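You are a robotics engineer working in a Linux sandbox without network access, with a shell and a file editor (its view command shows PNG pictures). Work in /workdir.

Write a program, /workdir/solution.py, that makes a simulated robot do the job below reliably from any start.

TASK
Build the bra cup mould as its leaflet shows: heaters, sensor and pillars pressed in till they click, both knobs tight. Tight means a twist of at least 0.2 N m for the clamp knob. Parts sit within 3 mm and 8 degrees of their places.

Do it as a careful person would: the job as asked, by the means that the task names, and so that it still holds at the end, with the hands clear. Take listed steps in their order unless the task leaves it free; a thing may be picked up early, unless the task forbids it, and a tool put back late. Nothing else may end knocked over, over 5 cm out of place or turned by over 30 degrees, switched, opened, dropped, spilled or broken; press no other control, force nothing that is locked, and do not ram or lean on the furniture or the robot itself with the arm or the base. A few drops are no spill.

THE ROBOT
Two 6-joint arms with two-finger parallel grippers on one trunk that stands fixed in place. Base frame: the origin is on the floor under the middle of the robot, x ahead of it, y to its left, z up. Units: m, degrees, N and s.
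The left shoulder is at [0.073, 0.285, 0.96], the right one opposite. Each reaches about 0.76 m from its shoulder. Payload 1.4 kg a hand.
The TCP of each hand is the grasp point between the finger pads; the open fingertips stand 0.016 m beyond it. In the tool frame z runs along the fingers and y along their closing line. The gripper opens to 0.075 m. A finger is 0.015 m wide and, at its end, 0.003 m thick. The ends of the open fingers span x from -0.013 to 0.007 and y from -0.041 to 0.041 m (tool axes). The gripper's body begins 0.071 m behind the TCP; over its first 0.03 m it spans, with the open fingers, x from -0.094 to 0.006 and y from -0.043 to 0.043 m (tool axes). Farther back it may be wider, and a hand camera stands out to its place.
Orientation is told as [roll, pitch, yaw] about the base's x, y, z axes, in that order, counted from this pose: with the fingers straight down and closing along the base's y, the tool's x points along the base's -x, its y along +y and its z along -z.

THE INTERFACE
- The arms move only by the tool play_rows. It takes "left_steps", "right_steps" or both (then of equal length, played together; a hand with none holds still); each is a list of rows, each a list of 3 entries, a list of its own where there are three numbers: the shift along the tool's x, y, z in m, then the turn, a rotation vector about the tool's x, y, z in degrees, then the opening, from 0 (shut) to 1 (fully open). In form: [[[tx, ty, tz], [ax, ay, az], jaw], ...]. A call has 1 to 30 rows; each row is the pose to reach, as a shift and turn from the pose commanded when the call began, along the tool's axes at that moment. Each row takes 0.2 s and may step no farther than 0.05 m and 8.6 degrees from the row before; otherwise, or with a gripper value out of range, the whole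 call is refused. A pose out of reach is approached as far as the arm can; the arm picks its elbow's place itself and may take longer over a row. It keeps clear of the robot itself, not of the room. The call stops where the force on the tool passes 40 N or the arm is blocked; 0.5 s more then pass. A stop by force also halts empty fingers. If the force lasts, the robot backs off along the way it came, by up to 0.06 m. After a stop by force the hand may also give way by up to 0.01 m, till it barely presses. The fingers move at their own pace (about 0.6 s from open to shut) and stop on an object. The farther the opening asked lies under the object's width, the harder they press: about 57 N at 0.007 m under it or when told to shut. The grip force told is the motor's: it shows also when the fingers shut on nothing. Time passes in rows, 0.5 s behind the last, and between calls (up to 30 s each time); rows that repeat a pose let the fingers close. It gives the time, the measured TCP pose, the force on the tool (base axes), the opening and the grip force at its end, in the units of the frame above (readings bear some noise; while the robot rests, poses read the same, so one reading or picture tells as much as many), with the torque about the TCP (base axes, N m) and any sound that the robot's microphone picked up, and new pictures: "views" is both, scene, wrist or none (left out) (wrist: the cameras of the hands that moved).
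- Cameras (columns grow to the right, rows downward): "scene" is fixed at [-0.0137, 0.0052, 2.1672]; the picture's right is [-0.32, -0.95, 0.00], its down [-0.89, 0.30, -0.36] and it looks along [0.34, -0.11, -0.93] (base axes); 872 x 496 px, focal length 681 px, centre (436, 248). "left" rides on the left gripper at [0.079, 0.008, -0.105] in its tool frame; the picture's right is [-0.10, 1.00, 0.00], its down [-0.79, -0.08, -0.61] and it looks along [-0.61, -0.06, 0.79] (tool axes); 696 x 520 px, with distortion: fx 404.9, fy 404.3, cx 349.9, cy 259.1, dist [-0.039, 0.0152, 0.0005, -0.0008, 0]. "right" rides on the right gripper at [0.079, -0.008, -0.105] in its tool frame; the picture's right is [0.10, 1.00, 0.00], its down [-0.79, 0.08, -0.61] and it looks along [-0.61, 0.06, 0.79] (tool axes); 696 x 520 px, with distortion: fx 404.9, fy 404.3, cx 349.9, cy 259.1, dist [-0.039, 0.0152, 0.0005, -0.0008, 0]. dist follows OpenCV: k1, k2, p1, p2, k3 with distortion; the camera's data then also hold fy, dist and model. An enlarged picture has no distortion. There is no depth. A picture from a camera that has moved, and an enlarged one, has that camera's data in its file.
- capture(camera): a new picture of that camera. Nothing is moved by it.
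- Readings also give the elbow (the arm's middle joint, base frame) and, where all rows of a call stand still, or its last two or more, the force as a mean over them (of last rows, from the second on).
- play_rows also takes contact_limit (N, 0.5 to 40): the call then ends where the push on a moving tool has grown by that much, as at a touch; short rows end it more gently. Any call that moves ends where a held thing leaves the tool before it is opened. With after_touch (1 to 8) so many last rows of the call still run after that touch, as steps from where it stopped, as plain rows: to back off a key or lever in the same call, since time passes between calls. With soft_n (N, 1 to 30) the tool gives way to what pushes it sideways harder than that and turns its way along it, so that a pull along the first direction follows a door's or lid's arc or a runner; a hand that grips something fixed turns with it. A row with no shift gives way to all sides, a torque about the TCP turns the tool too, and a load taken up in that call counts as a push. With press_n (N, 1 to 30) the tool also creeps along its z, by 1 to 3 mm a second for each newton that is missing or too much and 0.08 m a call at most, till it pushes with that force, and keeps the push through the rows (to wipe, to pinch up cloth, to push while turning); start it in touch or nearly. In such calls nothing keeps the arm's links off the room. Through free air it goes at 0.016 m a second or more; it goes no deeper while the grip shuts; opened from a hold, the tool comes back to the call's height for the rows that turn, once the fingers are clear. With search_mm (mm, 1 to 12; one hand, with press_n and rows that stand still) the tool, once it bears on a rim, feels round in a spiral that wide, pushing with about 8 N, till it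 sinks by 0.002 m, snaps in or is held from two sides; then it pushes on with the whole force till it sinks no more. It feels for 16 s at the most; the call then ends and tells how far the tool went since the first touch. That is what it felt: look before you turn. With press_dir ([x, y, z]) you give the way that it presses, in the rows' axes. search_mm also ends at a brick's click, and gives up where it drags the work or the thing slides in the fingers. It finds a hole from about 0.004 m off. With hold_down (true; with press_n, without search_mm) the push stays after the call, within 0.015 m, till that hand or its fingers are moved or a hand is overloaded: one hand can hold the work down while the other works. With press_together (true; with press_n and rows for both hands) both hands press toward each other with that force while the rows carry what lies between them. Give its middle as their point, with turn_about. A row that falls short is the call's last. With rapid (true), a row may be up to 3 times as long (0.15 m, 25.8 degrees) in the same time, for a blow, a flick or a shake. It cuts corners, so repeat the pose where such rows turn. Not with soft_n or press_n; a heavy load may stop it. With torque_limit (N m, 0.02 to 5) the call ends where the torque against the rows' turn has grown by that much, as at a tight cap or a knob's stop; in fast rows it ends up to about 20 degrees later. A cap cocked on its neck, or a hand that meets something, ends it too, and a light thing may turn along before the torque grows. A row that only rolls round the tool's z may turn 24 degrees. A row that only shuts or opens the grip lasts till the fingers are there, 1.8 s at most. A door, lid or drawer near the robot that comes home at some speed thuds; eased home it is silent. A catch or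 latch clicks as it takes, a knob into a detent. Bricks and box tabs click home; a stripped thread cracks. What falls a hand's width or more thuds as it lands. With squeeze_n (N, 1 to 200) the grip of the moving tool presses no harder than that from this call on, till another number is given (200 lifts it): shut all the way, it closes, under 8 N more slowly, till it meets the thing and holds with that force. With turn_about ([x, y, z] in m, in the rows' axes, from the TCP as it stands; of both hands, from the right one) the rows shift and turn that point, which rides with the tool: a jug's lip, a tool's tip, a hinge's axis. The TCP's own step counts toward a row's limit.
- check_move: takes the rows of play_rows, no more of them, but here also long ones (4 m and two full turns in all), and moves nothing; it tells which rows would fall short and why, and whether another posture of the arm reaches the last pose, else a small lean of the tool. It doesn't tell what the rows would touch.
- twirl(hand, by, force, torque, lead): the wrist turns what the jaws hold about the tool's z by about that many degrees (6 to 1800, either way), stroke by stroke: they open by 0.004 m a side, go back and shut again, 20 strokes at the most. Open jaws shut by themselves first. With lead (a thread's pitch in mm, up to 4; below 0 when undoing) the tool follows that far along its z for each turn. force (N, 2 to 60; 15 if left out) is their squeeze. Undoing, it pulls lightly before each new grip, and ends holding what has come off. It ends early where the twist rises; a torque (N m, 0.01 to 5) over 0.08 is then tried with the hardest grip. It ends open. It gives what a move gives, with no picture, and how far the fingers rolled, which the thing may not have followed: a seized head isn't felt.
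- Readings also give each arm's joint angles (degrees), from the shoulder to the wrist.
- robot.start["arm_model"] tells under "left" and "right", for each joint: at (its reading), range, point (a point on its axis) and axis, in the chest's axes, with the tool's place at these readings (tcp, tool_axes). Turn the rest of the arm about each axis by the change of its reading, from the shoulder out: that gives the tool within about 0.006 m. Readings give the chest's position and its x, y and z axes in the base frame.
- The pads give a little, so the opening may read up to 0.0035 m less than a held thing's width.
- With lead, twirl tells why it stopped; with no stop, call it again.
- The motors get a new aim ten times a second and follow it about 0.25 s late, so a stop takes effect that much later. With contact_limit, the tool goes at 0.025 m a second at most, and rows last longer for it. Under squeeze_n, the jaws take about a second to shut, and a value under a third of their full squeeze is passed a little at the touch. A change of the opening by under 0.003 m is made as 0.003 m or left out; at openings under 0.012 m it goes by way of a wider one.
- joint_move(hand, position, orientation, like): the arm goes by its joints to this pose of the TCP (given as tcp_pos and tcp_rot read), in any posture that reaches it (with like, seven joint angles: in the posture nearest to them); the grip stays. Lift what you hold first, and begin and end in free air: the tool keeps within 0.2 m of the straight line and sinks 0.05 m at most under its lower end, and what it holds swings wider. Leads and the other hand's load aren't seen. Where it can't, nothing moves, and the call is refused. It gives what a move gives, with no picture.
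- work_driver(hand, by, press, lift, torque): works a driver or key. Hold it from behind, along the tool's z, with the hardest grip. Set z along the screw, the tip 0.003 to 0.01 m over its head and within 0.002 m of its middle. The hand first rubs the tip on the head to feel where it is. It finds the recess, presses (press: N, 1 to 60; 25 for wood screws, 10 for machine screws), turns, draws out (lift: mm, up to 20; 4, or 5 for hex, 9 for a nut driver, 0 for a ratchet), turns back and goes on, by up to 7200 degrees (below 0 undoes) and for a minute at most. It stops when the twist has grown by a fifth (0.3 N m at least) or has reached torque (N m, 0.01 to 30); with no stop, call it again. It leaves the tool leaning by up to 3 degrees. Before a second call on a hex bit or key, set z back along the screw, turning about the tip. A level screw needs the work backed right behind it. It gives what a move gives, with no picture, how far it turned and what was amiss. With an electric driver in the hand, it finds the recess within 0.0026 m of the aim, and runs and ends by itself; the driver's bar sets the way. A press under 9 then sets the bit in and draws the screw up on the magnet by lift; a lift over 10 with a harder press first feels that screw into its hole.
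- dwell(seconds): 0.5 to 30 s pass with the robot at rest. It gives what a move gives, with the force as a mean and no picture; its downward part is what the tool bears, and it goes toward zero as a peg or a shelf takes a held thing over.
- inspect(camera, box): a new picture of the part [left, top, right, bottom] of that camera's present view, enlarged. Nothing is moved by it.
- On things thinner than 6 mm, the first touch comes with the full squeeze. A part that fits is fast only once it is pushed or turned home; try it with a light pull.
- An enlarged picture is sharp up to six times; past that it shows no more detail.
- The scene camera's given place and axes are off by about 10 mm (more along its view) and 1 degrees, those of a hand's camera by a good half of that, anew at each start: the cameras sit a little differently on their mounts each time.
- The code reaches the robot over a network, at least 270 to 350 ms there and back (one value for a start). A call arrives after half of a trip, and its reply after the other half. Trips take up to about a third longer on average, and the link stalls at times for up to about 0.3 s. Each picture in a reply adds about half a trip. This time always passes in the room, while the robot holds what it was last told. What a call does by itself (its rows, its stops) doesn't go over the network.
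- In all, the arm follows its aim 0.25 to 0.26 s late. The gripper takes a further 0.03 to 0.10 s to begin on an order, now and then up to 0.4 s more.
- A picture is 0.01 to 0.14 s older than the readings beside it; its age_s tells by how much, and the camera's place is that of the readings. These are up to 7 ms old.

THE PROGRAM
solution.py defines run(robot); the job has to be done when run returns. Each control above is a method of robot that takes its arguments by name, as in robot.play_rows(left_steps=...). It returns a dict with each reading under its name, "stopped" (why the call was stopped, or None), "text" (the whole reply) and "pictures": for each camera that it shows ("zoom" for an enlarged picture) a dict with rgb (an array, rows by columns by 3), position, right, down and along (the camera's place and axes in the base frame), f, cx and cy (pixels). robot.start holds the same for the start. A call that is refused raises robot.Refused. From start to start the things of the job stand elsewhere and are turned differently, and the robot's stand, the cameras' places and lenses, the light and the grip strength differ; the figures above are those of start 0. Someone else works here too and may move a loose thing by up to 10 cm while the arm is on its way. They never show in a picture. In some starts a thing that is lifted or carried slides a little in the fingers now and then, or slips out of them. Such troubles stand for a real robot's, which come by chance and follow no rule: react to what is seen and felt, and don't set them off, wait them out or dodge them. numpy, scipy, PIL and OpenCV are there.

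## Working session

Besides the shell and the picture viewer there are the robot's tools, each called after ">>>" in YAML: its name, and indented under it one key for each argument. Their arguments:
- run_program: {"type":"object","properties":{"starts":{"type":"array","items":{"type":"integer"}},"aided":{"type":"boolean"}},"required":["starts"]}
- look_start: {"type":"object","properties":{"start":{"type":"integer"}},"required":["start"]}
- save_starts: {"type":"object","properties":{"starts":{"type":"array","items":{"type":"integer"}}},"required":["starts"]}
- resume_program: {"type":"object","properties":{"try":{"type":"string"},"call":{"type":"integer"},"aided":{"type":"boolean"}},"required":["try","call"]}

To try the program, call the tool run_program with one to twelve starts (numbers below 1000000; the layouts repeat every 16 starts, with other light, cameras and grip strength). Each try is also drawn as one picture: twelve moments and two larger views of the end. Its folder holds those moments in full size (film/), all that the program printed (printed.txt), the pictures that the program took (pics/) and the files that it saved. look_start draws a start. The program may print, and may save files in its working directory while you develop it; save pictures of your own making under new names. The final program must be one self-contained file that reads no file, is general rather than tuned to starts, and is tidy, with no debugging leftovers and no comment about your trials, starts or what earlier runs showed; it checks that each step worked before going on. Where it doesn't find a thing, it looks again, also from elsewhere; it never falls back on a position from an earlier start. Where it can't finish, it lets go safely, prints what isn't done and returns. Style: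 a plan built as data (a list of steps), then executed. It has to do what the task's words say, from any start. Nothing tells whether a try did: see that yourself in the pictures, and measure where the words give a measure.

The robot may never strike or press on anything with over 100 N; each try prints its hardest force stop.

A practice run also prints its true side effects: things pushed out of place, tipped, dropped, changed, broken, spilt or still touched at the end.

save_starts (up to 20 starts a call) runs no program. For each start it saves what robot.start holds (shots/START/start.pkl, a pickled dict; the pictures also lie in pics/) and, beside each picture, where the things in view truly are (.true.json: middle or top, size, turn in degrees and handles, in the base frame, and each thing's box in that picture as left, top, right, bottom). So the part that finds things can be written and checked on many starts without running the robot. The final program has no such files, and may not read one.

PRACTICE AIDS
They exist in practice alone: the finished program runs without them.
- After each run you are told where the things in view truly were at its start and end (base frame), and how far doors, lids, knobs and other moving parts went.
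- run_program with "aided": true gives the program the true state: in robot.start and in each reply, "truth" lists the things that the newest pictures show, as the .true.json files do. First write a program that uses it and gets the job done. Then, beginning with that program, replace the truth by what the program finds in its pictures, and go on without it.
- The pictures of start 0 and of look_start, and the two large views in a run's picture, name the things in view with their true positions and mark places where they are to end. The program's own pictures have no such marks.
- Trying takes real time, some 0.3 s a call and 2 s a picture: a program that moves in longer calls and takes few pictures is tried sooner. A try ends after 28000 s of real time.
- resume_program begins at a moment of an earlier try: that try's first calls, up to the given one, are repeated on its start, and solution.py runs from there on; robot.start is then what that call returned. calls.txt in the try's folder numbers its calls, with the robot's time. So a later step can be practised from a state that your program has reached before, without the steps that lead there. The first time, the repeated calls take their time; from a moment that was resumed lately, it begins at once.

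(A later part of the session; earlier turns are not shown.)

```bash
cd /workdir; cat dev/src/00_head.py dev/src/10_geometry.py dev/src/20_picture.py
```

```text
"""Builds the bra cup mould of the leaflet with two soft arms.

The world frame is the robot's base frame, levelled on the mould's plate. All lengths are in
metres and all angles in radians. Poses are 4 x 4 matrices, or stacks of them.
"""
import contextlib
import itertools
from dataclasses import dataclass, field, replace
from functools import cached_property, lru_cache

import cv2
import numpy as np
from scipy.optimize import least_squares
from scipy.spatial import cKDTree
from scipy.spatial.transform import Rotation

MM = 0.001
DEG = np.pi / 180
TABLE = 0.74
X, Y, Z = np.eye(3)


class Trouble(Exception):
    """A step did not work as meant."""
# ------------------------------------------------------------------ geometry


def unit(v):
    return v / np.maximum(np.linalg.norm(v, axis=-1, keepdims=True), 1e-12)


def shift(x=0.0, y=0.0, z=0.0):
    x, y, z = np.broadcast_arrays(x, y, z)
    T = np.tile(np.eye(4), x.shape + (1, 1))
    T[..., 0, 3], T[..., 1, 3], T[..., 2, 3] = x, y, z
    return T


def rot(axis, angle):
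    """Turn about the x, y or z axis."""
    i, j = {"x": (1, 2), "y": (2, 0), "z": (0, 1)}[axis]
    T = np.tile(np.eye(4), np.shape(angle) + (1, 1))
    T[..., i, i] = T[..., j, j] = np.cos(angle)
    T[..., j, i], T[..., i, j] = np.sin(angle), -np.sin(angle)
    return T


def pose(position, axes):
    T = shift(*position)
    T[:3, :3] = axes
    return T


def inverse(T):
    return np.linalg.inv(T)


def apply(T, points):
    return points @ np.swapaxes(T[..., :3, :3], -1, -2) + T[..., None, :3, 3]


def moved(T, twist):
    """T shifted by twist[:3] and turned about its own origin by twist[3:], in world axes."""
    return pose(T[:3, 3] + twist[:3], Rotation.from_rotvec(twist[3:]).as_matrix() @ T[:3, :3])


def difference(A, B):
    """The twist that takes B to A."""
    turn = Rotation.from_matrix(A[..., :3, :3] @ np.swapaxes(B[..., :3, :3], -1, -2)).as_rotvec()
    return np.concatenate([A[..., :3, 3] - B[..., :3, 3], turn], -1)


def between(A, B, count):
    """Poses on the straight way from A to B, without A."""
    twist = difference(B, A)
    return np.array([moved(A, twist * k / count) for k in range(1, count + 1)])


def raised(T, height):
    return shift(z=height) @ T


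def flat(T, height=0.0):
    """The pose laid level at a height."""
    return shift(*T[:2, 3], height) @ rot("z", np.arctan2(T[1, 0], T[0, 0]))


def angle_between(a, b):
    return np.arccos(np.clip(np.sum(unit(a) * unit(b), -1), -1, 1))


def tool_axes(heading, tilt, spin=0.0):
    """Fingers down, leaning by tilt toward heading with the camera below, then spun."""
    return rot("z", heading) @ rot("y", np.pi - tilt) @ rot("z", spin)


def grid(*values):
    return [v.ravel() for v in np.meshgrid(*values, indexing="ij")]


class Solids:
    """A set of boxes and cylinders, with signed distances and sight lines."""

    def __init__(self, poses=(), halves=(), rounds=()):
        self.poses = np.reshape(poses, (-1, 4, 4))
        self.halves = np.reshape(halves, (-1, 3))
        self.rounds = np.array(rounds, bool)

    def __add__(self, other):
        return Solids(np.r_[self.poses, other.poses], np.r_[self.halves, other.halves],
                      np.r_[self.rounds, other.rounds])

    def at(self, T):
        return Solids(T @ self.poses, self.halves, self.rounds)

    def distance(self, points, far=0.06):
        """Distance of each point from the nearest solid, told up to far."""
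        cloud = points.reshape(-1, 3)
        result = np.full(len(cloud), far)
        x, y, z = np.ascontiguousarray(cloud.T)
        for T, half, is_round in zip(self.poses, self.halves, self.rounds):
            span = np.abs(T[:3, :3]) @ half + far
            near = np.flatnonzero((np.abs(z - T[2, 3]) < span[2]) & (np.abs(x - T[0, 3]) < span[0])
                                  & (np.abs(y - T[1, 3]) < span[1]))
            if len(near):
                local = np.abs((cloud[near] - T[:3, 3]) @ T[:3, :3])
                if is_round:
                    local[:, 0], local[:, 1] = np.hypot(local[:, 0], local[:, 1]), -1.0
                out = local - half
                gap = np.linalg.norm(np.maximum(out, 0), axis=1) + np.minimum(out.max(1), 0)
                result[near] = np.minimum(result[near], gap)
        return result.reshape(points.shape[:-1])

    def hide(self, points, eye, depth=0.3 * MM):
        """Which points lie behind a solid that is shrunk by depth, seen from the eye."""
        axes, half = self.poses[:, :3, :3], (self.halves - depth)[:, None]
        start = (points - self.poses[:, None, :3, 3]) @ axes
        way = (eye - points) @ axes + 1e-12
        enter, leave = (-start - half * np.sign(way)) / way, (-start + half * np.sign(way)) / way
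        a, b = np.sum(way[..., :2] ** 2, 2), np.sum((start * way)[..., :2], 2)
        root = np.sqrt(np.maximum(b * b - a * (np.sum(start[..., :2] ** 2, 2) - half[..., 0] ** 2), 0))
        enter[self.rounds, :, :2] = ((-b - root) / a)[self.rounds, :, None]
        leave[self.rounds, :, :2] = ((-b + root) / a)[self.rounds, :, None]
        return np.any(np.maximum(enter.max(2), 0.002) < np.minimum(leave.min(2), 0.9), 0)


def box(x, y, z):
    """A box from its three ranges."""
    span = np.array([x, y, z], float)
    return Solids([shift(*span.mean(1))], [(span[:, 1] - span[:, 0]) / 2], [False])


def cylinder(radius, z, x=0.0, y=0.0):
    return Solids([shift(x, y, (z[0] + z[1]) / 2)], [[radius, radius, (z[1] - z[0]) / 2]], [True])
# ------------------------------------------------------------------ pictures and outline fitting

EDGE = 0.012


def given_place(data):
    """The camera's pose as the robot tells it."""
    axes = np.stack([data["right"], data["down"], data["along"]], 1)
    return pose(data["position"], Rotation.from_matrix(axes).as_matrix())


class Picture:
    """A pinhole picture, the pose of its camera in the world and the tone in which that shows the table."""

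    def __init__(self, rgb, f, centre, place, table_tone=None):
        self.rgb, self.f, self.centre, self.place, self.table_tone = rgb, f, np.array(centre, float), place, table_tone
        self.screen = Solids()
        self.clear = np.pad(np.ones(np.subtract(rgb.shape[:2], 8), np.uint8), 4)

    @classmethod
    def of(cls, data, place, table_tone):
        rgb, f = np.ascontiguousarray(data["rgb"]), data["f"]
        cx, cy = data["cx"] - 0.5, data["cy"] - 0.5
        if np.any(data.get("dist", 0)):
            lens = np.array([[f, 0, cx], [0, data.get("fy", f), cy], [0, 0, 1]])
            pinhole = np.array([[f, 0, cx], [0, f, cy], [0, 0, 1]])
            maps = cv2.initUndistortRectifyMap(lens, np.array(data["dist"], float), None, pinhole,
                                               rgb.shape[1::-1], cv2.CV_32FC1)
            rgb = cv2.remap(rgb, *maps, cv2.INTER_CUBIC, borderMode=cv2.BORDER_REPLICATE)
        return cls(rgb, f, (cx, cy), place, table_tone)

    def at(self, place):
        """This picture as taken from another place."""
        return Picture(self.rgb, self.f, self.centre, place, self.table_tone)

    @property
    @lru_cache(maxsize=5)
    def tone(self):
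        return cv2.GaussianBlur(np.log(self.rgb.astype(np.float32) + 25), (0, 0), 0.8)

    @property
    def eye(self):
        return self.place[:3, 3]

    def project(self, points):
        local = (points - self.eye) @ self.place[:3, :3]
        return local[..., :2] / np.maximum(local[..., 2:], 1e-3) * self.f + self.centre

    def sees(self, pixels):
        u, v = pixels[..., 0], pixels[..., 1]
        return (u > 4) & (v > 4) & (u < self.clear.shape[1] - 5) & (v < self.clear.shape[0] - 5)

    def on_level(self, pixels, height):
        """Where the sight lines of these pixels cross a level plane."""
        slopes = (pixels - self.centre) / self.f
        rays = np.concatenate([slopes, np.ones_like(slopes[..., :1])], -1) @ self.place[:3, :3].T
        return self.eye + rays * (height - self.eye[2]) / np.minimum(rays[..., 2:], -1e-3)

    def pixel_size(self, point):
        return max((point - self.eye) @ self.place[:3, 2], 0.7 * np.linalg.norm(point - self.eye)) / self.f

    def sample(self, image, pixels):
        """Values of an image of this picture's size at a 2-d array of pixels."""
        return cv2.remap(image, pixels.astype(np.float32), None, cv2.INTER_LINEAR,
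                         borderMode=cv2.BORDER_REPLICATE)

    def edges(self, pixels, normals, signs, reach):
        """Offset along each normal of the best edge within reach, and its strength."""
        step = 0.5
        offsets = np.arange(-np.ceil(reach / step) - 2, np.ceil(reach / step) + 3) * step
        line = pixels[:, None] + normals[:, None] * offsets[:, None]
        side = normals[:, None, ::-1] * [1.2, -1.2]
        tone = sum(self.sample(self.tone, line + k * side) for k in (-1, 0, 1)) / 3
        slope = (tone[:, 2:] - tone[:, :-2]) / (2 * step)
        strength = np.sqrt(np.mean(slope ** 2, 2))
        strength[slope.mean(2) * signs[:, None] < 0] *= 0.1
        left, middle, right = strength[:, :-2], strength[:, 1:-1], strength[:, 2:]
        offsets = offsets[2:-2]
        merit = np.sqrt(middle) * np.exp(-0.5 * (offsets / reach) ** 2)
        best = np.arange(len(pixels)), (merit * ((middle >= left) & (middle >= right))).argmax(1)
        a, b, c = left[best], middle[best], right[best]
        fine = np.clip(0.5 * (a - c) / np.minimum(a - 2 * b + c, -1e-6), -0.5, 0.5)
        gaps = offsets[best[1]] + fine * step
        found = (pixels + normals * gaps[:, None])[:, None] + side * np.array([-2, -1, 0, 1, 2])[:, None]
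        tone = self.sample(self.tone, found)
        ripple = np.sqrt(np.mean((tone[:, 2:] - tone[:, :-2]) ** 2, (1, 2))) / 2.4
        return gaps, np.maximum(b - 1.5 * ripple, 0) * ((b >= a) & (b >= c))

    def cover(self, solids):
        """Take the parts of the picture that lie behind these boxes out of sight."""
        self.screen += solids
        for T, half in zip(solids.poses, solids.halves):
            corners = apply(T, np.stack(grid(*[np.linspace(-h, h, 5) for h in half]), 1))
            corners = corners[(corners - self.eye) @ self.place[:3, 2] > 0.02]
            if len(corners):
                cv2.fillConvexPoly(self.clear, cv2.convexHull(self.project(corners).astype(np.int32)), 0)
        return self

    @cached_property
    def open_view(self):
        """Where a small thing shows whole."""
        return cv2.erode(self.clear, disc(24))

    @cached_property
    def blue_things(self):
        """This picture with nothing in it but the shadows of its blue things, with the gaps in a coil closed."""
        excess = self.tone[..., 2] - self.tone[..., 0]
        blue = cv2.morphologyEx(np.clip((excess - np.median(excess) - 0.25) / 0.3, 0, 1), cv2.MORPH_CLOSE, disc(9))
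        grey = cv2.pyrDown(220 - 150 * blue).astype(np.uint8)
        return Picture(np.dstack([grey] * 3), self.f / 2, self.centre / 2, self.place).cover(self.screen)

    @property
    @lru_cache(maxsize=3)
    def edge_ways(self):
        """For eight directions, how plainly an edge runs that way, from 0 to 100."""
        across, down = (cv2.Sobel(self.tone, -1, *order) / 8 for order in ((1, 0), (0, 1)))
        xx, xy, yy = (cv2.transform(a * b, np.full((1, 3), 1 / 3)) for a, b in ((across, across), (across, down), (down, down)))
        strength = 100 * np.clip(np.sqrt(xx + yy) / (3 * EDGE), 0, 1)
        ways = np.float32([(np.cos(k * np.pi / 8), np.sin(k * np.pi / 8)) for k in range(8)])
        return [(strength * cv2.pow((s * s * xx - 2 * s * c * xy + c * c * yy) / (xx + yy + 1e-9), 8)).astype(np.uint8) for c, s in ways]


@lru_cache(maxsize=4)
def edge_maps(picture, slack):
    """For eight directions, how much more plainly than others an edge runs that way within some pixels."""
    maps = np.array([sum(cv2.dilate(way, disc(r)) for r in (slack // 2, slack)) // 2 for way in picture.edge_ways])
    return (maps.view(np.int8) - (maps.sum(0, np.int16) // 16).astype(np.int8)) * picture.clear.view(np.int8)


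def disc(radius):
    return cv2.getStructuringElement(cv2.MORPH_ELLIPSE, (2 * radius + 1, 2 * radius + 1))


@dataclass
class Shape:
    """A body: solids that fill it and the lines that show in pictures.

    rings are (x, y, z, radius, sign, bevel) about the z axis, with sign 1 where they are darker inside.
    cones are (x, y, z0, radius0, z1, radius1) and show by their flanks. lines are pairs of points.
    Of a shadow only the outer edge shows.
    """
    solids: Solids
    rings: list = field(default_factory=list)
    cones: list = field(default_factory=list)
    lines: list = field(default_factory=list)
    shadow: bool = False

    def plus(self, other, at):
        """This shape with another one standing at a point."""
        x, y, z = at
        return Shape(self.solids + other.solids.at(shift(*at)),
                     self.rings + [np.add(ring, (x, y, z, 0, 0, 0)) for ring in other.rings],
                     self.cones + [np.add(cone, (x, y, z, 0, z, 0)) for cone in other.cones],
                     self.lines + [np.add(line, at) for line in other.lines])

    def outline(self, T, eye, spacing):
        """Points, tangents and contrast signs of the lines at pose T, hidden ones too."""
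        eye = apply(inverse(T), eye[None])[0]
        parts = []

        def add_line(a, b):
            count = min(max(int(np.linalg.norm(b - a) / spacing), 2), 40)
            along = (np.arange(count)[:, None] + 0.5) / count
            parts.append((a + (b - a) * along, np.tile(unit(b - a), (count, 1)), np.zeros(count)))

        for x, y, z, radius, sign, bevel in self.rings:
            count = min(max(int(2 * np.pi * radius / spacing), 12), 96)
            angle = np.arange(count)[:, None] * 2 * np.pi / count
            out = np.cos(angle) * X + np.sin(angle) * Y
            if self.shadow:
                out = out[(out @ (eye - [x, y, z]) > radius) != ((eye[2] > z) == (z > self.solids.poses[0, 2, 3]))]
            aside = np.abs(out @ (eye - [x, y, z]) - radius)[:, None]
            share = aside / (aside + abs(eye[2] - z) + 1e-9)
            parts.append(([x, y, z] + (radius - share * abs(bevel)) * out - (1 - share) * bevel * Z, np.cross(Z, out),
                          np.full(len(out), sign * np.sign(eye[2] - z))))
        for x, y, z0, r0, z1, r1 in self.cones:
            cosine = (r0 + (eye[2] - z0) * (r1 - r0) / (z1 - z0)) / max(np.hypot(eye[0] - x, eye[1] - y), 1e-6)
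            if abs(cosine) < 0.9:
                for sense in (-1, 1):
                    angle = np.arctan2(eye[1] - y, eye[0] - x) + sense * np.arccos(cosine)
                    out = np.array([np.cos(angle), np.sin(angle), 0])
                    add_line([x, y, z0] + r0 * out, [x, y, z1] + r1 * out)
        for a, b in self.lines:
            add_line(np.array(a, float), np.array(b, float))
        points, tangents, signs = (np.concatenate(column) for column in zip(*parts))
        return apply(T, points), tangents @ T[:3, :3].T, signs

    def trace(self, picture, T, others=None):
        """The visible outline at pose T: world points, pixels, normals and signs."""
        points, tangents, signs = self.outline(T, picture.eye, 3 * picture.pixel_size(T[:3, 3]))
        pixels = picture.project(points)
        run = picture.project(points + 0.1 * MM * tangents) - pixels
        normals = unit(run)[:, ::-1] * [-1, 1]
        seen = picture.sees(pixels) & (np.hypot(*run.T) * ((points - picture.eye) @ picture.place[:3, 2]) > 0.032 * MM * picture.f)
        seen[seen] = ~self.solids.at(T).hide(points[seen], picture.eye)
        seen[seen] = ~(picture.screen + (others or Solids())).hide(points[seen], picture.eye, -0.9 * MM)
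        return points[seen], pixels[seen], normals[seen], signs[seen]


@dataclass
class Fit:
    """A fitted pose, the share of the visible outline that lies on edges, and its size.

    colour is the share of a part's painted patch that shows its colour, where enough of that is in view.
    """
    pose: np.ndarray
    support: float
    count: int
    colour: float = np.nan

    @property
    def merit(self):
        return self.support ** 2 * self.count ** 0.25


def freedom(shifts, turns, axes=np.eye(3)):
    """Twists by which a pose may be expected to be off, along and about these axes."""
    twists = np.zeros((6, 6))
    twists[:3, :3], twists[3:, 3:] = axes * np.multiply(shifts, MM), axes * np.multiply(turns, DEG)
    return twists


def fit_outline(pictures, shape, start, twists, reach, others=None):
    """Move a shape along the twists till its outline lies on the pictures' edges."""
    amounts, T, found = np.zeros(twists.shape[1]), start, Fit(start, 0.0, 0)
    for share in (1.0, 0.6, 0.3, 0.1, 0.0):
        rows, gaps, strengths, widths, bearings = [], [], [], [], []
        for picture in pictures:
            points, pixels, normals, signs = shape.trace(picture, T, others)
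            if len(points) < 4:
                continue
            width = max(2.0, share * reach / picture.pixel_size(T[:3, 3]))
            gap, strength = picture.edges(pixels, normals, signs, width)
            local = (points - picture.eye) @ picture.place[:3, :3]
            pull = np.c_[normals, -np.sum(normals * local[:, :2], 1) / local[:, 2]] * picture.f / local[:, 2:]
            pull = pull @ picture.place[:3, :3].T
            rows.append(np.c_[pull, np.cross(points - T[:3, 3], pull)] @ twists)
            gaps.append(gap), strengths.append(strength), widths.append(np.full(len(gap), width))
            bearings.append(np.arctan2(normals[:, 1], normals[:, 0]) % np.pi // (np.pi / 6))
        if not rows:
            return found
        rows, gaps, strengths, widths, bearings = map(np.concatenate, (rows, gaps, strengths, widths, bearings))
        trust = np.clip(strengths / (3 * EDGE), 0, 1) ** 2
        step = np.zeros_like(amounts)
        for tightness in (1.0, 0.5, 0.3, 0.3):
            weight = trust / (1 + ((gaps - rows @ step) / (tightness * widths)) ** 2) ** 2 / (0.4 * widths) ** 2
            step = np.linalg.solve(rows.T * weight @ rows + np.eye(len(step)), rows.T * weight @ gaps - amounts)
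        amounts = amounts + step
        T = moved(start, twists @ amounts)
        rarity = 1 / (np.sum(bearings[:, None] == bearings, 1) + 0.15 * len(gaps))
        found = Fit(T, np.average((strengths > 0.6 * EDGE) & (np.abs(gaps - rows @ step) < 1.0), weights=rarity), len(gaps))
    return found


def outline_scores(picture, shape, poses, offsets, slack):
    """How well a shape's outline meets the picture's edges, for each pose and each shift of it."""
    pixel = picture.pixel_size(poses[0][:3, 3])
    maps = edge_maps(picture, int(np.clip(round(slack / pixel), 1, 10)))
    (rows, columns), axes = picture.clear.shape, picture.place[:3, :3]
    shifts = np.float32(offsets @ axes).T[:, :, None]
    scores = []
    for T in poses:
        points, tangents, _ = shape.outline(T, picture.eye, max(4 * pixel, 2 * slack))
        run = picture.project(points + 0.1 * MM * tangents) - picture.project(points)
        directions = np.round(np.arctan2(run[:, 1], run[:, 0]) / (np.pi / 8)).astype(np.int32) % 8
        x, y, z = np.float32((points - picture.eye) @ axes).T[:, None] + shifts
        scale = float(picture.f) / np.maximum(z, 0.01)
        u = np.clip(x * scale + float(picture.centre[0] + 0.5), 0, columns - 1).astype(np.int32)
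        v = np.clip(y * scale + float(picture.centre[1] + 0.5), 0, rows - 1).astype(np.int32)
        at = v * columns + u
        scores.append(maps.take(at + directions * rows * columns).sum(1) / (picture.clear.take(at).sum(1) + 0.3 * len(points)))
    return np.array(scores) / 100


def search_outline(pictures, shape, poses, offsets, slack, count):
    """The few shifted poses at which a shape's outline best meets the pictures' edges."""
    scores = sum(outline_scores(picture, shape, poses, offsets, slack) for picture in pictures)
    return [(scores[k].max(), shift(*offsets[scores[k].argmax()]) @ poses[k]) for k in np.argsort(-scores.max(1))[:count]]


def dark_holes(picture, height):
    """Middles (as complex numbers) and diameters of the round dark spots on a level plane."""
    grey = cv2.GaussianBlur(picture.rgb.max(2), (0, 0), 0.7)
    middles, sizes = [], []
    for level in np.geomspace(14, 130, 9):
        for contour in cv2.findContours((grey < level).astype(np.uint8), cv2.RETR_LIST, cv2.CHAIN_APPROX_NONE)[0]:
            if not 10 <= len(contour) <= 500 or cv2.contourArea(contour, True) > 0:
                continue
            rim = (picture.on_level(contour[:, 0].astype(float), height)[:, :2] / MM).astype(np.float32)
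            (x, y), (short, long), _ = cv2.fitEllipse(rim)
            if 3 < short and long < min(40, 1.5 * short) and cv2.contourArea(rim) > 0.72 * short * long:
                middle = complex(x, y) * MM
                size = (short + long) / 2 * MM + picture.pixel_size(np.array([x * MM, y * MM, height]))
                twins = [k for k, m in enumerate(middles) if abs(m - middle) < 3 * MM]
                if twins:
                    middles[twins[0]], sizes[twins[0]] = middle, size
                else:
                    middles.append(middle), sizes.append(size)
    return np.array(middles), np.array(sizes)


def match_holes(picture, pattern, height, slack, near=None):
    """Find a pattern of (x, y, radius) holes: the pose, and the pixels of the matched holes."""
    seen, sizes = dark_holes(picture, height)
    if len(seen) < 4:
        return None, {}
    model = pattern[:, 0] + 1j * pattern[:, 1]
    alike = np.abs(np.log(sizes[:, None] / 2 / pattern[:, 2])) < 0.35
    spot, hole = np.nonzero(alike)
    a, b = np.triu_indices(len(spot), 1)
    a, b = a[hole[a] != hole[b]], b[hole[a] != hole[b]]
    turn = (seen[spot[a]] - seen[spot[b]]) / (model[hole[a]] - model[hole[b]])
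    origin = seen[spot[a]] - turn * model[hole[a]]
    keep = np.abs(np.abs(turn) - 1) < slack
    if near is not None:
        keep &= (np.abs(origin - complex(*near[:2, 3])) < 0.09) & (np.abs(turn - complex(*near[:2, 0])) < 0.35)
    if not keep.any():
        return None, {}
    turn, origin = turn[keep], origin[keep]
    gaps = np.abs((turn[:, None] * model + origin[:, None])[:, None] - seen[:, None]) + ~alike
    tolerance = 2 * MM + 0.05 * slack
    best = (np.maximum(0, 1 - (gaps.min(1) / tolerance) ** 2).sum(1) + 0.2 * turn.real).argmax()
    pixels = picture.project(np.c_[seen.real, seen.imag, np.full(len(seen), height)])
    matched = {k: pixels[gap.argmin()] for k, gap in enumerate(gaps[best].T) if gap.min() < tolerance}
    return shift(origin[best].real, origin[best].imag, height) @ rot("z", np.angle(turn[best])), matched
```

```bash
cd /workdir; cat dev/src/40_models.py dev/src/45_finding.py dev/src/50_motion.py
```

```text
# ------------------------------------------------------------------ the parts


def rectangle(x, y, z):
    corners = [(x, y, z), (-x, y, z), (-x, -y, z), (x, -y, z)]
    return list(zip(corners, corners[1:] + corners[:1]))


def slab(x, y, z, holes=(), dark=1):
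    """A block from its half sizes and its range in z, with (x, y, radius) holes; all in mm."""
    x, y, z = x * MM, y * MM, np.multiply(z, MM)
    return Shape(box((-x, x), (-y, y), z), [(a * MM, b * MM, z[1], r * MM, dark, 0) for a, b, r in holes],
                 lines=rectangle(x, y, z[1]))


def turned(profile, rings):
    """A round body from its (radius, z) profile and the (radius, z, bevel) rings that show, in mm."""
    shape = Shape(Solids(), [np.multiply((0, 0, z, r, 0, bevel), MM) for r, z, bevel in rings])
    for (r0, z0), (r1, z1) in itertools.pairwise(np.multiply(profile, MM)):
        if z1 > z0 + 2.5 * MM:
            shape.cones.append((0, 0, z0, r0, z1, r1))
        if z1 > z0:
            steps = np.linspace((r0, z0), (r1, z1), int(abs(r1 - r0) / (4 * MM)) + 2)
            for low, high in itertools.pairwise(steps):
                shape.solids += cylinder(min(low[0], high[0]), (low[1], high[1]))
    return shape


def headed(pin, head):
    """A pin with a head, from their radii in mm."""
    return turned([(pin - 0.7, 0), (pin, 1), (pin, 17), (head, 17), (head, 35.5), (head - 1.4, 37)],
                  [(pin, 0, -0.9), (pin, 17, 0), (head, 17, 0), (head, 37, 1.4)])


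@dataclass
class Grasp:
    """The tool's pose on a part, the width held, the opening beforehand and a cost.

    A grasp that is not firm serves only to move a part over the table.
    """
    pose: np.ndarray
    width: float
    opening: float
    cost: float = 0.0
    firm: bool = True


def pinch(at, lean, bite, width, cost=0.0, play=16):
    """Fingers that lean about their closing line and reach past a point by bite; in mm and degrees."""
    T = at @ tool_axes(0, lean * DEG) @ shift(-1.0 * MM, 0, (bite - 16) * MM)
    return Grasp(T, width * MM, min((width + play) * MM, FULL_OPENING), cost)


def low_bite(depth, tilt):
    """The bite that takes the fingertips' lowest corner a depth below the point, at a tilt."""
    return (depth - 6 * abs(np.sin(tilt * DEG))) / np.cos(tilt * DEG)


def rod_grasps(radius, height, bite, lying_height):
    """Grasps of a round part: from above while it stands, and by the fingertips while it lies."""
    grasps = []
    for play, cost in ((16, 0.0), (9, 0.4)):
        grasps += [pinch(shift(z=height * MM), lean, bite, 2 * radius, cost, play) for lean in (-30, -15, 0, 15, 30, 40, 50, 58)]
        grasps += [pinch(shift(z=lying_height * MM), lean, low_bite(radius - 1.2, abs(lean) - 90), 2 * radius, cost + 0.3, play)
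                   for lean in (-115, -90, -65, -45, -37, 56, 70, 90, 115, 143)]
    return grasps


def rest_pose(height, tilt, spot):
    """A part tilted by some degrees, with the point spot of its axis at a height; in mm."""
    return shift(z=height * MM) @ rot("y", tilt * DEG) @ shift(z=-spot * MM)


@dataclass(eq=False)
class Kind:
    """A kind of thing: how it looks, how it may lie about and how it may be held.

    tint names its colour and size is how wide that shows. rests tell its poses on a level surface, and
    symmetry by how many degrees it may be turned about its axis. patch is a part of it by whose colour
    it is told from other things: that colour, and a radius and two heights in mm. lean is by how many
    degrees it may lean and still go into a seat.
    """
    name: str
    count: int
    shape: Shape
    tint: str
    size: float
    rests: list
    grasps: list = field(default_factory=list)
    squeeze: float = 200
    mass: float = 0.0
    symmetry: int = 15
    patch: tuple = ()
    lean: int = 8

    @property
    def round(self):
        return self.symmetry < 180

    @property
    def small(self):
        return self.size < 0.03

    @property
    def middle(self):
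        return self.rests[0][2] * MM

    @property
    def radius(self):
        return self.shape.solids.halves[:, 0].max()

    @property
    def length(self):
        return np.max(self.shape.solids.poses[:, 2, 3] + self.shape.solids.halves[:, 2])

    @property
    def spread(self):
        """How widely and in what steps its outline is sought round a first guess, in mm."""
        return (32, 4) if not self.tint else (4.5, 2.25) if self.small else (20, 5) if self.round else (72, 8)

    @property
    def looks(self):
        """The shape that is sought in pictures."""
        return SPRING_SHADOW if self is SPRING else self.shape

    def filtered(self, pictures):
        """The pictures in which that shape is sought."""
        return [picture.blue_things if self is SPRING else picture for picture in pictures]

    @property
    def spins(self):
        return rot("z", np.arange(0, 360, self.symmetry) * DEG)


PLATE_TOP = TABLE + 21 * MM
FRAME_TOP = PLATE_TOP + 52 * MM
PILLAR_HOLES = [(62, 122), (62, -122), (-62, 122), (-62, -122)]
HEATER_HOLES = [(66, 64), (66, -64), (-66, 64), (-66, -64)]
DIE_HOLES = [(0, -64), (0, 64)]
SENSOR_HOLES = [(-30, 0)]
STUDS = [(62, 0), (-62, 0)]
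PLATE_HOLES = [(*at, radius) for holes, radius in ((PILLAR_HOLES, 6), (HEATER_HOLES, 5.1), (DIE_HOLES, 15.2), (SENSOR_HOLES, 3.1))
               for at in holes]
STUD = turned([(4, 0), (4, 65), (3, 66)], [(4, 66, 1)])
PLATE = Kind("plate", 1, slab(80, 138, (-21, 0), PLATE_HOLES).plus(STUD, (62 * MM, 0, 0)).plus(STUD, (-62 * MM, 0, 0)), "", 0.16,
             [(21, 0, 0)], symmetry=360)
HEATER = Kind("heater", 4, headed(5, 8), "white", 14 * MM,
              [(8, 90, 27), (10, 180, 27)], rod_grasps(8, 29, 6, 27), patch=("brass", 3, 3, 15))
SENSOR = Kind("sensor", 1, headed(3, 6.5), "yellow", 12 * MM,
              [(6.5, 90, 27), (10, 180, 27)], rod_grasps(6.5, 29, 6, 27), patch=("yellow", 4, 19, 35))
PILLAR = Kind("pillar", 4, turned([(4, 0), (6, 2), (6, 83), (4, 85)], [(6, 0, -2), (6, 83, 0), (4, 85, 0)]), "", 12 * MM,
              [(6, 90, 42.5)], rod_grasps(6, 66, 13, 58), mass=0.07, patch=("grey", 3.5, 5, 83), lean=4)
SPRING = Kind("spring", 4, turned([(10, 0), (10, 46)], [(10, 0, 0), (10, 46, 0), (6.6, 46, 0)]), "blue", 18 * MM,
              [(23, 0, 23), (10, 90, 23)], rod_grasps(10, 35, 9, 30), squeeze=25, patch=("blue", 8, 3, 44), lean=12)
SPRING_SHADOW = replace(turned([(9.8, 1), (9.8, 44)], [(9.8, 1, 0), (9.8, 44, 0)]), shadow=True)
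KNOB = Kind("knob", 2, turned([(9, 0), (9, 4), (14, 4), (14, 14)], [(14, 4, 0), (14, 14, 0), (4.3, 14, 0)]), "black", 22 * MM,
            [(10, 0, 10)], [pinch(shift(z=11 * MM), lean, low_bite(9, lean), 28, cost, play)
                           for play, cost in ((16, 0.0), (9, 0.4)) for lean in (-20, -10, 0, 10, 20, 30, 36, 40, 42, 44, 47, 53)],
            patch=("dark", 9, 6, 12), lean=4)
DIE = Kind("die", 2, turned([(14.7, 0), (14.7, 11), (26, 14.5), (41, 27.5), (49.5, 41), (52, 56)], [(52, 56, 0), (46.8, 56, 0)]), "steel", 0.07,
           [(30, 0, 28), (40, 0, 28), (31, 22, 28), (30, 43, 28)],
           [pinch(shift(0, side * 48 * MM, 48 * MM) @ rot("x", -side * 10 * DEG), lean, 10, 7, max(0, -1 - lean / 10), 20)
            for side in (-1, 1) for lean in range(-40, 51, 10)], mass=0.2, lean=20)
FRAME_HOLES = [(*at, radius) for holes, radius in ((PILLAR_HOLES, 6.5), (STUDS, 4.9), (DIE_HOLES, 48.4)) for at in holes]
FRAME = Kind("frame", 1, slab(80, 138, (0, 6), FRAME_HOLES, 0).plus(slab(23, 7.5, (6, 28)), (0, 0, 0)), "red", 0.16,
             [(6, 0, 6), (18, 0, 6)],
             [pinch(shift(z=19 * MM) @ rot("z", turn * DEG), lean, low_bite(10, lean), width, cost)
              for turn, width, cost in ((0, 15, 0.0), (90, 46, 0.3)) for lean in range(-30, 51, 10)], mass=0.4, symmetry=180, lean=4)
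RACK_PILLARS = [(35, y) for y in (100, 50, 0, -50)]
RACK_HOLES = {HEATER: [(-35, y) for y in (100, 50, 0, -50)], SENSOR: [(0, -100)], PILLAR: RACK_PILLARS}
RACK = Kind("rack", 1, slab(60, 125, (-22, 0), [(*at, 6.15) for at in RACK_HOLES[HEATER]] + [(0, -100, 4.1)]), "wood", 0.12,
            [(22, 0, 0)], symmetry=360)
DIE_RACK = Kind("die rack", 1, slab(41, 120, (-22, 0), [(0, -70, 16.5), (0, 70, 16.5)]), "wood", 0.07,
                [(22, 0, 0)], symmetry=360)
# Seats in a host: their places, the height of the part's lowest tip there and how deep it goes, in mm.
SEATS = {(PLATE, HEATER): (HEATER_HOLES, -17, 17), (PLATE, SENSOR): (SENSOR_HOLES, -17, 17),
         (PLATE, PILLAR): (PILLAR_HOLES, -16, 16), (PLATE, DIE): (DIE_HOLES, -10, 10),
         (PLATE, SPRING): (PILLAR_HOLES, 0, 69), (PLATE, FRAME): ([(0, 0)], 46, 23), (PLATE, KNOB): (STUDS, 59.5, 7),
         (RACK, HEATER): (RACK_HOLES[HEATER], -17, 17), (RACK, SENSOR): (RACK_HOLES[SENSOR], -17, 17),
         (RACK, PILLAR): (RACK_PILLARS, -17.5, 17.5), (DIE_RACK, DIE): ([(0, -70), (0, 70)], -10, 10)}
SNAPS = (HEATER, SENSOR, PILLAR)
PARTS = (HEATER, SENSOR, PILLAR, DIE, SPRING, FRAME, KNOB)

# The leaflet stands on the middle of its foot. Its edges and ruled lines run between (y, z) ends, in mm.
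LEAFLET_SETBACK, TABLE_DEPTH = 0.385, 0.595
LEAFLET_LEAN = rot("y", 29.5 * DEG)
LEAFLET_LINES = ([[(y, low), (y, 260)] for y, low in ((-210, 0), (-101, 96), (0, 8), (101, 96), (210, 0))]
                 + [[(-210, z), (210, z)] for z in (0, 96, 185)] + [[(-41, 12), (-41, 80)], [(-41, 80), (-158, 80)]])
LEAFLET = Shape(box((0, 0.15), (-0.21, 0.21), (0, 0.3)).at(LEAFLET_LEAN),
                lines=[apply(LEAFLET_LEAN, np.c_[[0, 0], ends] * MM) for ends in LEAFLET_LINES])
# What the arms keep off round the table, seen from the plate: other work, a shelf and a column.
NEIGHBOURS = (box((-0.4, 0.5), (-1.3, -0.69), (-0.1, 0.19)) + box((0.37, 0.9), (-1.3, 1.0), (-0.1, 0.2))
              + box((-0.035, 0.6), (0.535, 1.0), (-0.7, 1.2)))
WIDE_LEAFLET = box((0, 0.15), (-0.28, 0.28), (0, 0.3)).at(shift(0.11, 0, -0.021) @ LEAFLET_LEAN)
TRUNK = box((-0.3, 0.1), (-0.1, 0.1), (0.0, 1.6)) + cylinder(0.08, (0.9, 1.04), 0.06, 0.3) + cylinder(0.08, (0.9, 1.04), 0.06, -0.3)
# ------------------------------------------------------------------ finding things

PLAIN = 1.45  # the merit of a fit above which it hardly ever is a mistake


def overhead(picture, height, step):
    """Pixels of a grid on a level plane round the picture's middle, and which of them show."""
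    middle = picture.on_level(picture.centre * [1, 0.7], height)
    middle = picture.eye + (middle - picture.eye) * min(1.0, 0.5 / np.linalg.norm(middle - picture.eye))
    radius = np.clip(1.1 * np.linalg.norm(middle - picture.eye), 0.15, 0.32)
    x, y = np.meshgrid(*[np.arange(v - radius, v + radius, step) for v in middle[:2]])
    points = np.stack([x, y, np.full(x.shape, height)], -1)
    pixels = picture.project(points)
    steep = picture.eye[2] - height > 0.3 * np.linalg.norm(points - picture.eye, axis=2)
    return points, pixels, picture.sees(pixels) & steep & (picture.sample(picture.clear, pixels) > 0)


def tint_amount(tone, tint):
    """How much of a tint each tone has, counted from the table's: 1 is just enough."""
    red, green, blue = np.moveaxis(tone, -1, 0)
    return np.clip({"blue": (blue - red) / 0.35,
                    "yellow": (green - blue - np.abs(red - green)) / 0.35,
                    "brass": (green - blue) / 0.12,
                    "red": (red - green - np.abs(green - blue)) / 0.2,
                    "steel": np.minimum(blue - red, 0.1) / 0.06,
                    "wood": np.minimum(red - green, green - blue) / 0.07,
                    "grey": 2 - np.maximum(red - blue, 0.5 * (blue - red)) / 0.15,
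                    "dark": -np.maximum(red, blue) / 0.55}[tint], 0, 2.5)


def tint_map(tone, shown, tint):
    """How much each pixel has of a tint; white and black are told from what lies round them."""
    if tint not in ("white", "black"):
        return tint_amount(tone, tint)
    light = tone.mean(2)
    coarse = np.where(shown, light, np.median(light[shown]))[::3, ::3]
    around = cv2.medianBlur(np.clip(128 + 60 * coarse, 0, 255).astype(np.uint8), 15)
    contrast = light - (cv2.resize(around, light.shape[::-1]) - 128.0) / 60
    colourless = np.abs(tone[..., 0] - tone[..., 2]) < 0.25
    return colourless * np.clip(contrast / (0.1 if tint == "white" else -0.4), -1, 2.5)


def colour_share(pictures, kind, T, others):
    """The least share of a part's patch that has its colour, in those pictures that show enough of it."""
    tint, radius, low, high = kind.patch
    angles, heights = grid(np.arange(0, 360, 45) * DEG, np.linspace(low, high, 7))
    points = apply(T, np.c_[radius * np.cos(angles), radius * np.sin(angles), heights] * MM)
    head = cylinder(kind.radius, ((high + 2) * MM, kind.length)).at(T) if kind is HEATER else Solids()
    shares = []
    for picture in pictures:
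        pixels = picture.project(points)
        pixels = pixels[picture.sees(pixels) & ~(others + head + picture.screen).hide(points, picture.eye, -0.9 * MM)]
        if len(pixels) > 0.25 * len(points):
            shares.append(np.mean(tint_amount(picture.sample(picture.tone, pixels[None]) - picture.table_tone, tint) > 1))
    return min(shares, default=np.nan)


def fit_thing(pictures, kind, start, twists, reach, others):
    """Fit a thing's outline; a fit that lies on the wrong colour has no support."""
    fit = fit_outline(kind.filtered(pictures), kind.looks, start, twists, reach, others)
    if kind.patch:
        fit.colour = colour_share(pictures, kind, fit.pose, others)
        fit.support *= not fit.colour < 0.4
    return fit


def seeds(picture, kind, level):
    """Points at which a thing of this kind may show: by its colour, or else all over."""
    step = max(kind.size / 12, 1.2 * MM)
    points, pixels, shown = overhead(picture, level + kind.rests[0][0] * MM, step)
    if not shown.any():
        return np.zeros((0, 3))
    if not kind.tint:
        every = int(0.06 / step)
        return points[::every, ::every][cv2.dilate(shown.astype(np.uint8), disc(every // 3))[::every, ::every] > 0]
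    amount = shown * tint_map(picture.sample(picture.tone, pixels) - picture.table_tone, shown, kind.tint)
    amount = cv2.GaussianBlur(amount.astype(np.float32), (0, 0), 0.3 * kind.size / step)
    if kind is DIE:
        return points[::7, ::7][amount[::7, ::7] > 0.6]
    peaks = (amount > 0.7) & (amount >= cv2.dilate(amount, disc(int(0.9 * kind.size / step))))
    return points[peaks][np.argsort(-amount[peaks])]


def slack_of(kind, scale=1.0):
    """How far a thing's pose may be off from where it was thought to lie."""
    if kind is DIE:
        return freedom([4 * scale] * 3, [6 * scale] * 3)
    if kind.round:
        return freedom([3 * scale, 3 * scale, 1.0], [0.5, 0.5, 6 * scale])
    return freedom([4 * scale, 4 * scale, 3 if kind is FRAME else 1.5], [2 if kind is FRAME else 0.3] * 2 + [2 * scale])


def nearest_rest(kind, T):
    return min(kind.rests, key=lambda rest: abs(np.cos(rest[1] * DEG) - T[2, 2]))


def rested(kind, T):
    """The pose nearest to T in which a small part lies or stands flat on the table or on the mould."""
    height, tilt, spot = nearest_rest(kind, T)
    x, y, z = (T @ shift(z=spot * MM))[:3, 3]
    level = min((TABLE, PLATE_TOP, FRAME_TOP), key=lambda level: abs(z - height * MM - level))
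    return shift(x, y, level) @ rot("z", np.arctan2(T[1, 2], T[0, 2])) @ rest_pose(height, tilt, spot)


def refit(pictures, kind, start, others, scale=1.0, tries=4):
    """The best of a few fits of a thing that lies near a pose."""
    twists, chance = slack_of(kind, scale), np.random.default_rng(0)
    best = fit_thing(pictures, kind, start, twists, 5 * MM * scale, others)
    for _ in range(tries - 1):
        nudged = moved(best.pose, twists @ chance.normal(size=6) * [1, 1, kind is DIE, kind is DIE, kind is DIE, 1])
        best = max(best, fit_thing(pictures, kind, nudged, twists, 3 * MM, others), key=lambda fit: fit.support)
    return best


def sightings(picture, kind, level, points, others):
    """Fits of things of a kind that rest on a level near some points, the best first."""
    spread, step = kind.spread
    offsets = np.stack(grid(*[np.arange(-spread, spread + 1e-6, step) * MM] * 2, [0.0]), 1)
    guesses = []
    for pixel in picture.project(points):
        poses = []
        for height, tilt, spot in kind.rests:
            headings = np.arange(0, 360, 4 if not kind.round else 15 if tilt % 180 else 360) * DEG
            place = picture.on_level(pixel, level + height * MM)
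            poses += list(shift(*place[:2], level) @ rot("z", headings) @ rest_pose(height, tilt, spot))
        guesses += search_outline(kind.filtered([picture]), kind.looks, poses, offsets, 0.7 * step * MM, 3)
    guesses.sort(key=lambda guess: -guess[0])
    fits = [fit_thing([picture], kind, T, slack_of(kind), 1.2 * step * MM, others)
            for score, T in guesses[:3 * kind.count + 6] if score > 0.15]
    return sorted(fits, key=lambda fit: -fit.merit)


@dataclass(eq=False)
class Thing:
    """A thing on the bench, with the merit of its sighting; it is sure once seen plainly, and lost when no longer there.

    It may sit in a host; it is placed in its seat of the mould, and then done.
    """
    kind: Kind
    pose: np.ndarray
    merit: float = 0.0
    host: "Thing" = None
    sure: bool = False
    placed: bool = False
    done: bool = False
    lost: bool = False

    @property
    def solids(self):
        return self.kind.shape.solids.at(self.pose)

    @property
    def middle(self):
        return (self.pose @ shift(z=self.kind.middle))[:3, 3]


@dataclass(eq=False)
class Place:
    """Where a thing may be put, on the table or so deep into a host, and what that costs."""
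    local: np.ndarray
    depth: float = 0.0
    host: Thing = None
    cost: float = 0.0

    @property
    def pose(self):
        return self.host.pose @ self.local if self.host else self.local

    def spun(self, spin):
        return replace(self, local=self.local @ spin)

    def tool(self, grasp, height=0.0):
        return raised(self.pose @ grasp.pose, height)
# ------------------------------------------------------------------ moving clear of things

# A finger in slices along the tool's z: from, to, back edge, front edge and thickness, in mm.
FINGER_SLICES = np.array([(16, 11, -4, 7, 3.5), (11, 4, -8, 7, 5), (4, -6, -13, 8, 8), (-6, -18, -20, 9, 11),
                          (-18, -30, -29, 10, 15), (-30, -42, -42, 12, 19), (-42, -51, -64, 13, 22),
                          (-51, -66, -93, 15, 26)])


def hand_solids(opening):
    """Fingers and gripper body in the tool frame."""
    solids = box((-0.094, 0.018), (-0.05, 0.05), (-0.1, -0.066))
    for high, low, back, front, thick in FINGER_SLICES * MM:
        for sense in (-1, 1):
            solids += box((back, front), sorted([sense * opening / 2, sense * (opening / 2 + thick)]), (low, high))
    return solids


def camera_solids(arm):
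    return box((-0.01, 0.01), (-0.01, 0.01), (-0.024, 0)).at(arm.given_mount)


def arm_solids(arm, q, hand):
    """Boxes round an arm's links and its camera, with those of its hand."""
    shoulder, elbow, pitch, yaw, tcp = (arm.base @ T for T in link_frames(q))
    thick = (-0.036, 0.036)
    return (box(thick, thick, (0, UPPER_ARM + 0.03)).at(shoulder) + box((-0.06, 0.036), thick, (-0.03, FOREARM + 0.03)).at(elbow)
            + box(thick, thick, (-0.03, WRIST + 0.03)).at(pitch) + box((-0.03, 0.03), (-0.03, 0.03), (-0.03, 0.07)).at(yaw)
            + (hand + camera_solids(arm) + box((-0.02, 0.08), (-0.012, 0.012), (-0.13, -0.112))).at(tcp))


def berth(arm, q):
    """The room round an arm that the other one keeps out of."""
    solids = arm_solids(arm, q, box((-0.094, 0.018), (-0.055, 0.055), (-0.1, 0.01)))
    return Solids(solids.poses, solids.halves + 0.05, solids.rounds)


def skin(solids, spacing=9 * MM):
    """Points that cover the surface of some solids."""
    points = []
    for T, half, is_round in zip(solids.poses, solids.halves, solids.rounds):
        local = np.stack(grid(*[np.linspace(-1, 1, int(2 * h / spacing) + 2) for h in half]), 1)
        local = local[np.abs(local).max(1) > 0.999]
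        if is_round:
            local[:, :2] = unit(local[:, :2]) * np.abs(local[:, :2]).max(1, keepdims=True)
        points.append(apply(T, local * half))
    return np.concatenate(points)


@lru_cache(maxsize=64)
def hand_balls(arm, opening):
    """Balls (x, y, z, radius) in the tool frame that cover the hand and its camera with a margin."""
    points = np.unique(np.round(skin(hand_solids(opening), 14 * MM) / (2 * MM)), axis=0, return_index=True)[1]
    points = skin(hand_solids(opening), 14 * MM)[points]
    camera = camera_solids(arm)
    rod = np.linspace(camera.poses[0, :3, 3], [-0.02, 0, -0.122], 9)[1:]
    motor = np.linspace([-HAND_OFFSET, 0, -0.11], [-HAND_OFFSET, 0, -HAND_LENGTH], 4)
    return np.vstack([np.c_[group, np.broadcast_to(radius, len(group))] for group, radius in (
        (points, np.clip(-0.03 * points[:, 2], 0, 3 * MM)), (skin(camera, 0.02), 2.5 * MM), (rod, 0.012), (motor, 0.036))])


def laden_balls(arm, opening):
    """The hand's balls with those of the thing that it holds."""
    if not arm.held:
        return hand_balls(arm, opening)
    load = skin(arm.held.kind.shape.solids.at(inverse(arm.grasp.pose)), max(9 * MM, arm.held.kind.size / 6))
    return np.r_[hand_balls(arm, opening), np.c_[load, np.zeros(len(load))]]


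def lowest(arm, q, balls):
    """The height of the lowest of the tool's balls, for each q."""
    tcp = arm.base @ forward(q)
    return np.min(tcp[..., 2, :3] @ balls[:, :3].T - balls[:, 3], -1) + tcp[..., 2, 3]


def clearance(arm, q, solids, balls):
    """The least gap between the arm with these balls on its tool and the solids, for each q."""
    _, elbow, pitch, yaw, tcp = (arm.base @ T for T in link_frames(q))
    links = np.stack([yaw[:, :3, 3]] + [pitch[:, :3, 3] * (1 - k) + elbow[:, :3, 3] * k for k in (0, 0.2, 0.4, 0.6)], 1)
    points = np.concatenate([apply(tcp, balls[:, :3]), links], 1)
    radii = np.r_[balls[:, 3], np.full(links.shape[1], 0.04)]
    gaps = np.empty(points.shape[:2])
    for group, far in ((radii < 0.01, 0.035), (radii >= 0.01, 0.07)):
        gaps[:, group] = solids.distance(points[:, group], far) - radii[group]
    return gaps.min(1)


def joint_path(corners, stride=0.03):
    """Joint angles through some corners, in even steps that ease off at both ends."""
    weights = np.array([0.55, 0.55, 0.4, 0.3, 0.3, 0.25])
    lengths = np.r_[0, np.cumsum(np.linalg.norm(np.diff(corners, axis=0) * weights, axis=1) + 1e-9)]
    count = int(lengths[-1] / stride) + 2
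    even = np.arange(1, count + 1) / count
    along = lengths[-1] * (even - np.sin(2 * np.pi * even) / (2 * np.pi) * min(1.0, 6 / count))
    return np.stack([np.interp(along, lengths, column) for column in np.transpose(corners)], 1)


def route(arm, start, goal, solids, balls, chance):
    """A joint path that keeps clear, by lifting at the shoulder, folding the arm or swerving on the way."""
    def detours(q):
        lifted = [q - [0, angle * DEG, 0, 0, 0, 0] for angle in (0, 5, 11, 20)]
        return lifted + [q + share * (arm.rest - q) * [0, 1, 1, 1, 1, 0] for share in (0.5, 1.0)]

    ends, ups, downs = np.array([start, goal]), detours(start), detours(goal)
    ways = [[ups[a], downs[b]] for a, b in sorted(itertools.product(range(6), repeat=2), key=sum)]
    ways += [[ups[a], (ups[4] + downs[4]) / 2 + chance.normal(size=6) * 20 * DEG, downs[b] + chance.normal(size=6) * 2 * b * DEG]
             for a, b in chance.integers(6, size=(300, 2))]
    end_gaps, end_heights = clearance(arm, ends, solids, balls) - 2 * MM, lowest(arm, ends, balls) - 3 * MM
    best, best_gap = None, -0.01
    for count, way in enumerate(ways):
        if count > 100 and best is not None:
            break
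        corners = np.array([start, *way, goal])
        path = joint_path(corners, 0.014)
        away = np.linalg.norm(forward(path)[:, None, :3, 3] - forward(ends)[:, :3, 3], axis=2)
        gap = (lowest(arm, path, balls) - np.minimum((end_heights + 0.5 * np.maximum(away - 0.02, 0)).min(1), TABLE + 0.07)).min()
        if gap > best_gap and arm.room(corners).min() >= min(0.0, arm.room(ends).min()):
            gap = min(gap, (clearance(arm, path, solids, balls) - np.minimum((end_gaps + 0.2 * away).min(1), 0.02)).min())
            if gap > best_gap:
                best, best_gap = joint_path(corners), gap
            if gap >= 0:
                break
    return best


def viewpoints(arm, targets, distances, slants, solids, chance):
    """Joint angles, drawn by chance, from which the camera sees a target a little above the fingertips."""
    count = 6000
    heading, spin = chance.uniform(-np.pi, np.pi, (2, count))
    cameras = (shift(*chance.choice(targets, count).T) @ tool_axes(heading, chance.uniform(*slants, count) * DEG, spin)
               @ shift(z=-chance.uniform(*distances, count)) @ rot("x", -14 * DEG))
    q = arm.solve(cameras @ inverse(arm.mount))
    q = q[arm.room(q) > 6 * DEG][:150]
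    balls = hand_balls(arm, FULL_OPENING)
    return q[(clearance(arm, q, solids, balls) > 0.025) & (lowest(arm, q, balls) > TABLE + 0.05)]


def watching_posture(arm, point):
    """A folded posture in which the camera sees a point well above the fingers."""
    def misfit(q):
        x, y, z = apply(inverse(arm.base @ forward(q) @ arm.mount), point[None])[0]
        return np.r_[np.arctan2([x, y], z) / (2 * DEG) + [0, 8], (q - FOLDED) / ([10, 5, 5, 4, 15, 30] * np.array(DEG))]

    return least_squares(misfit, FOLDED, bounds=arm.limits + arm.errors[6:12] + [[4 * DEG], [-4 * DEG]]).x
```

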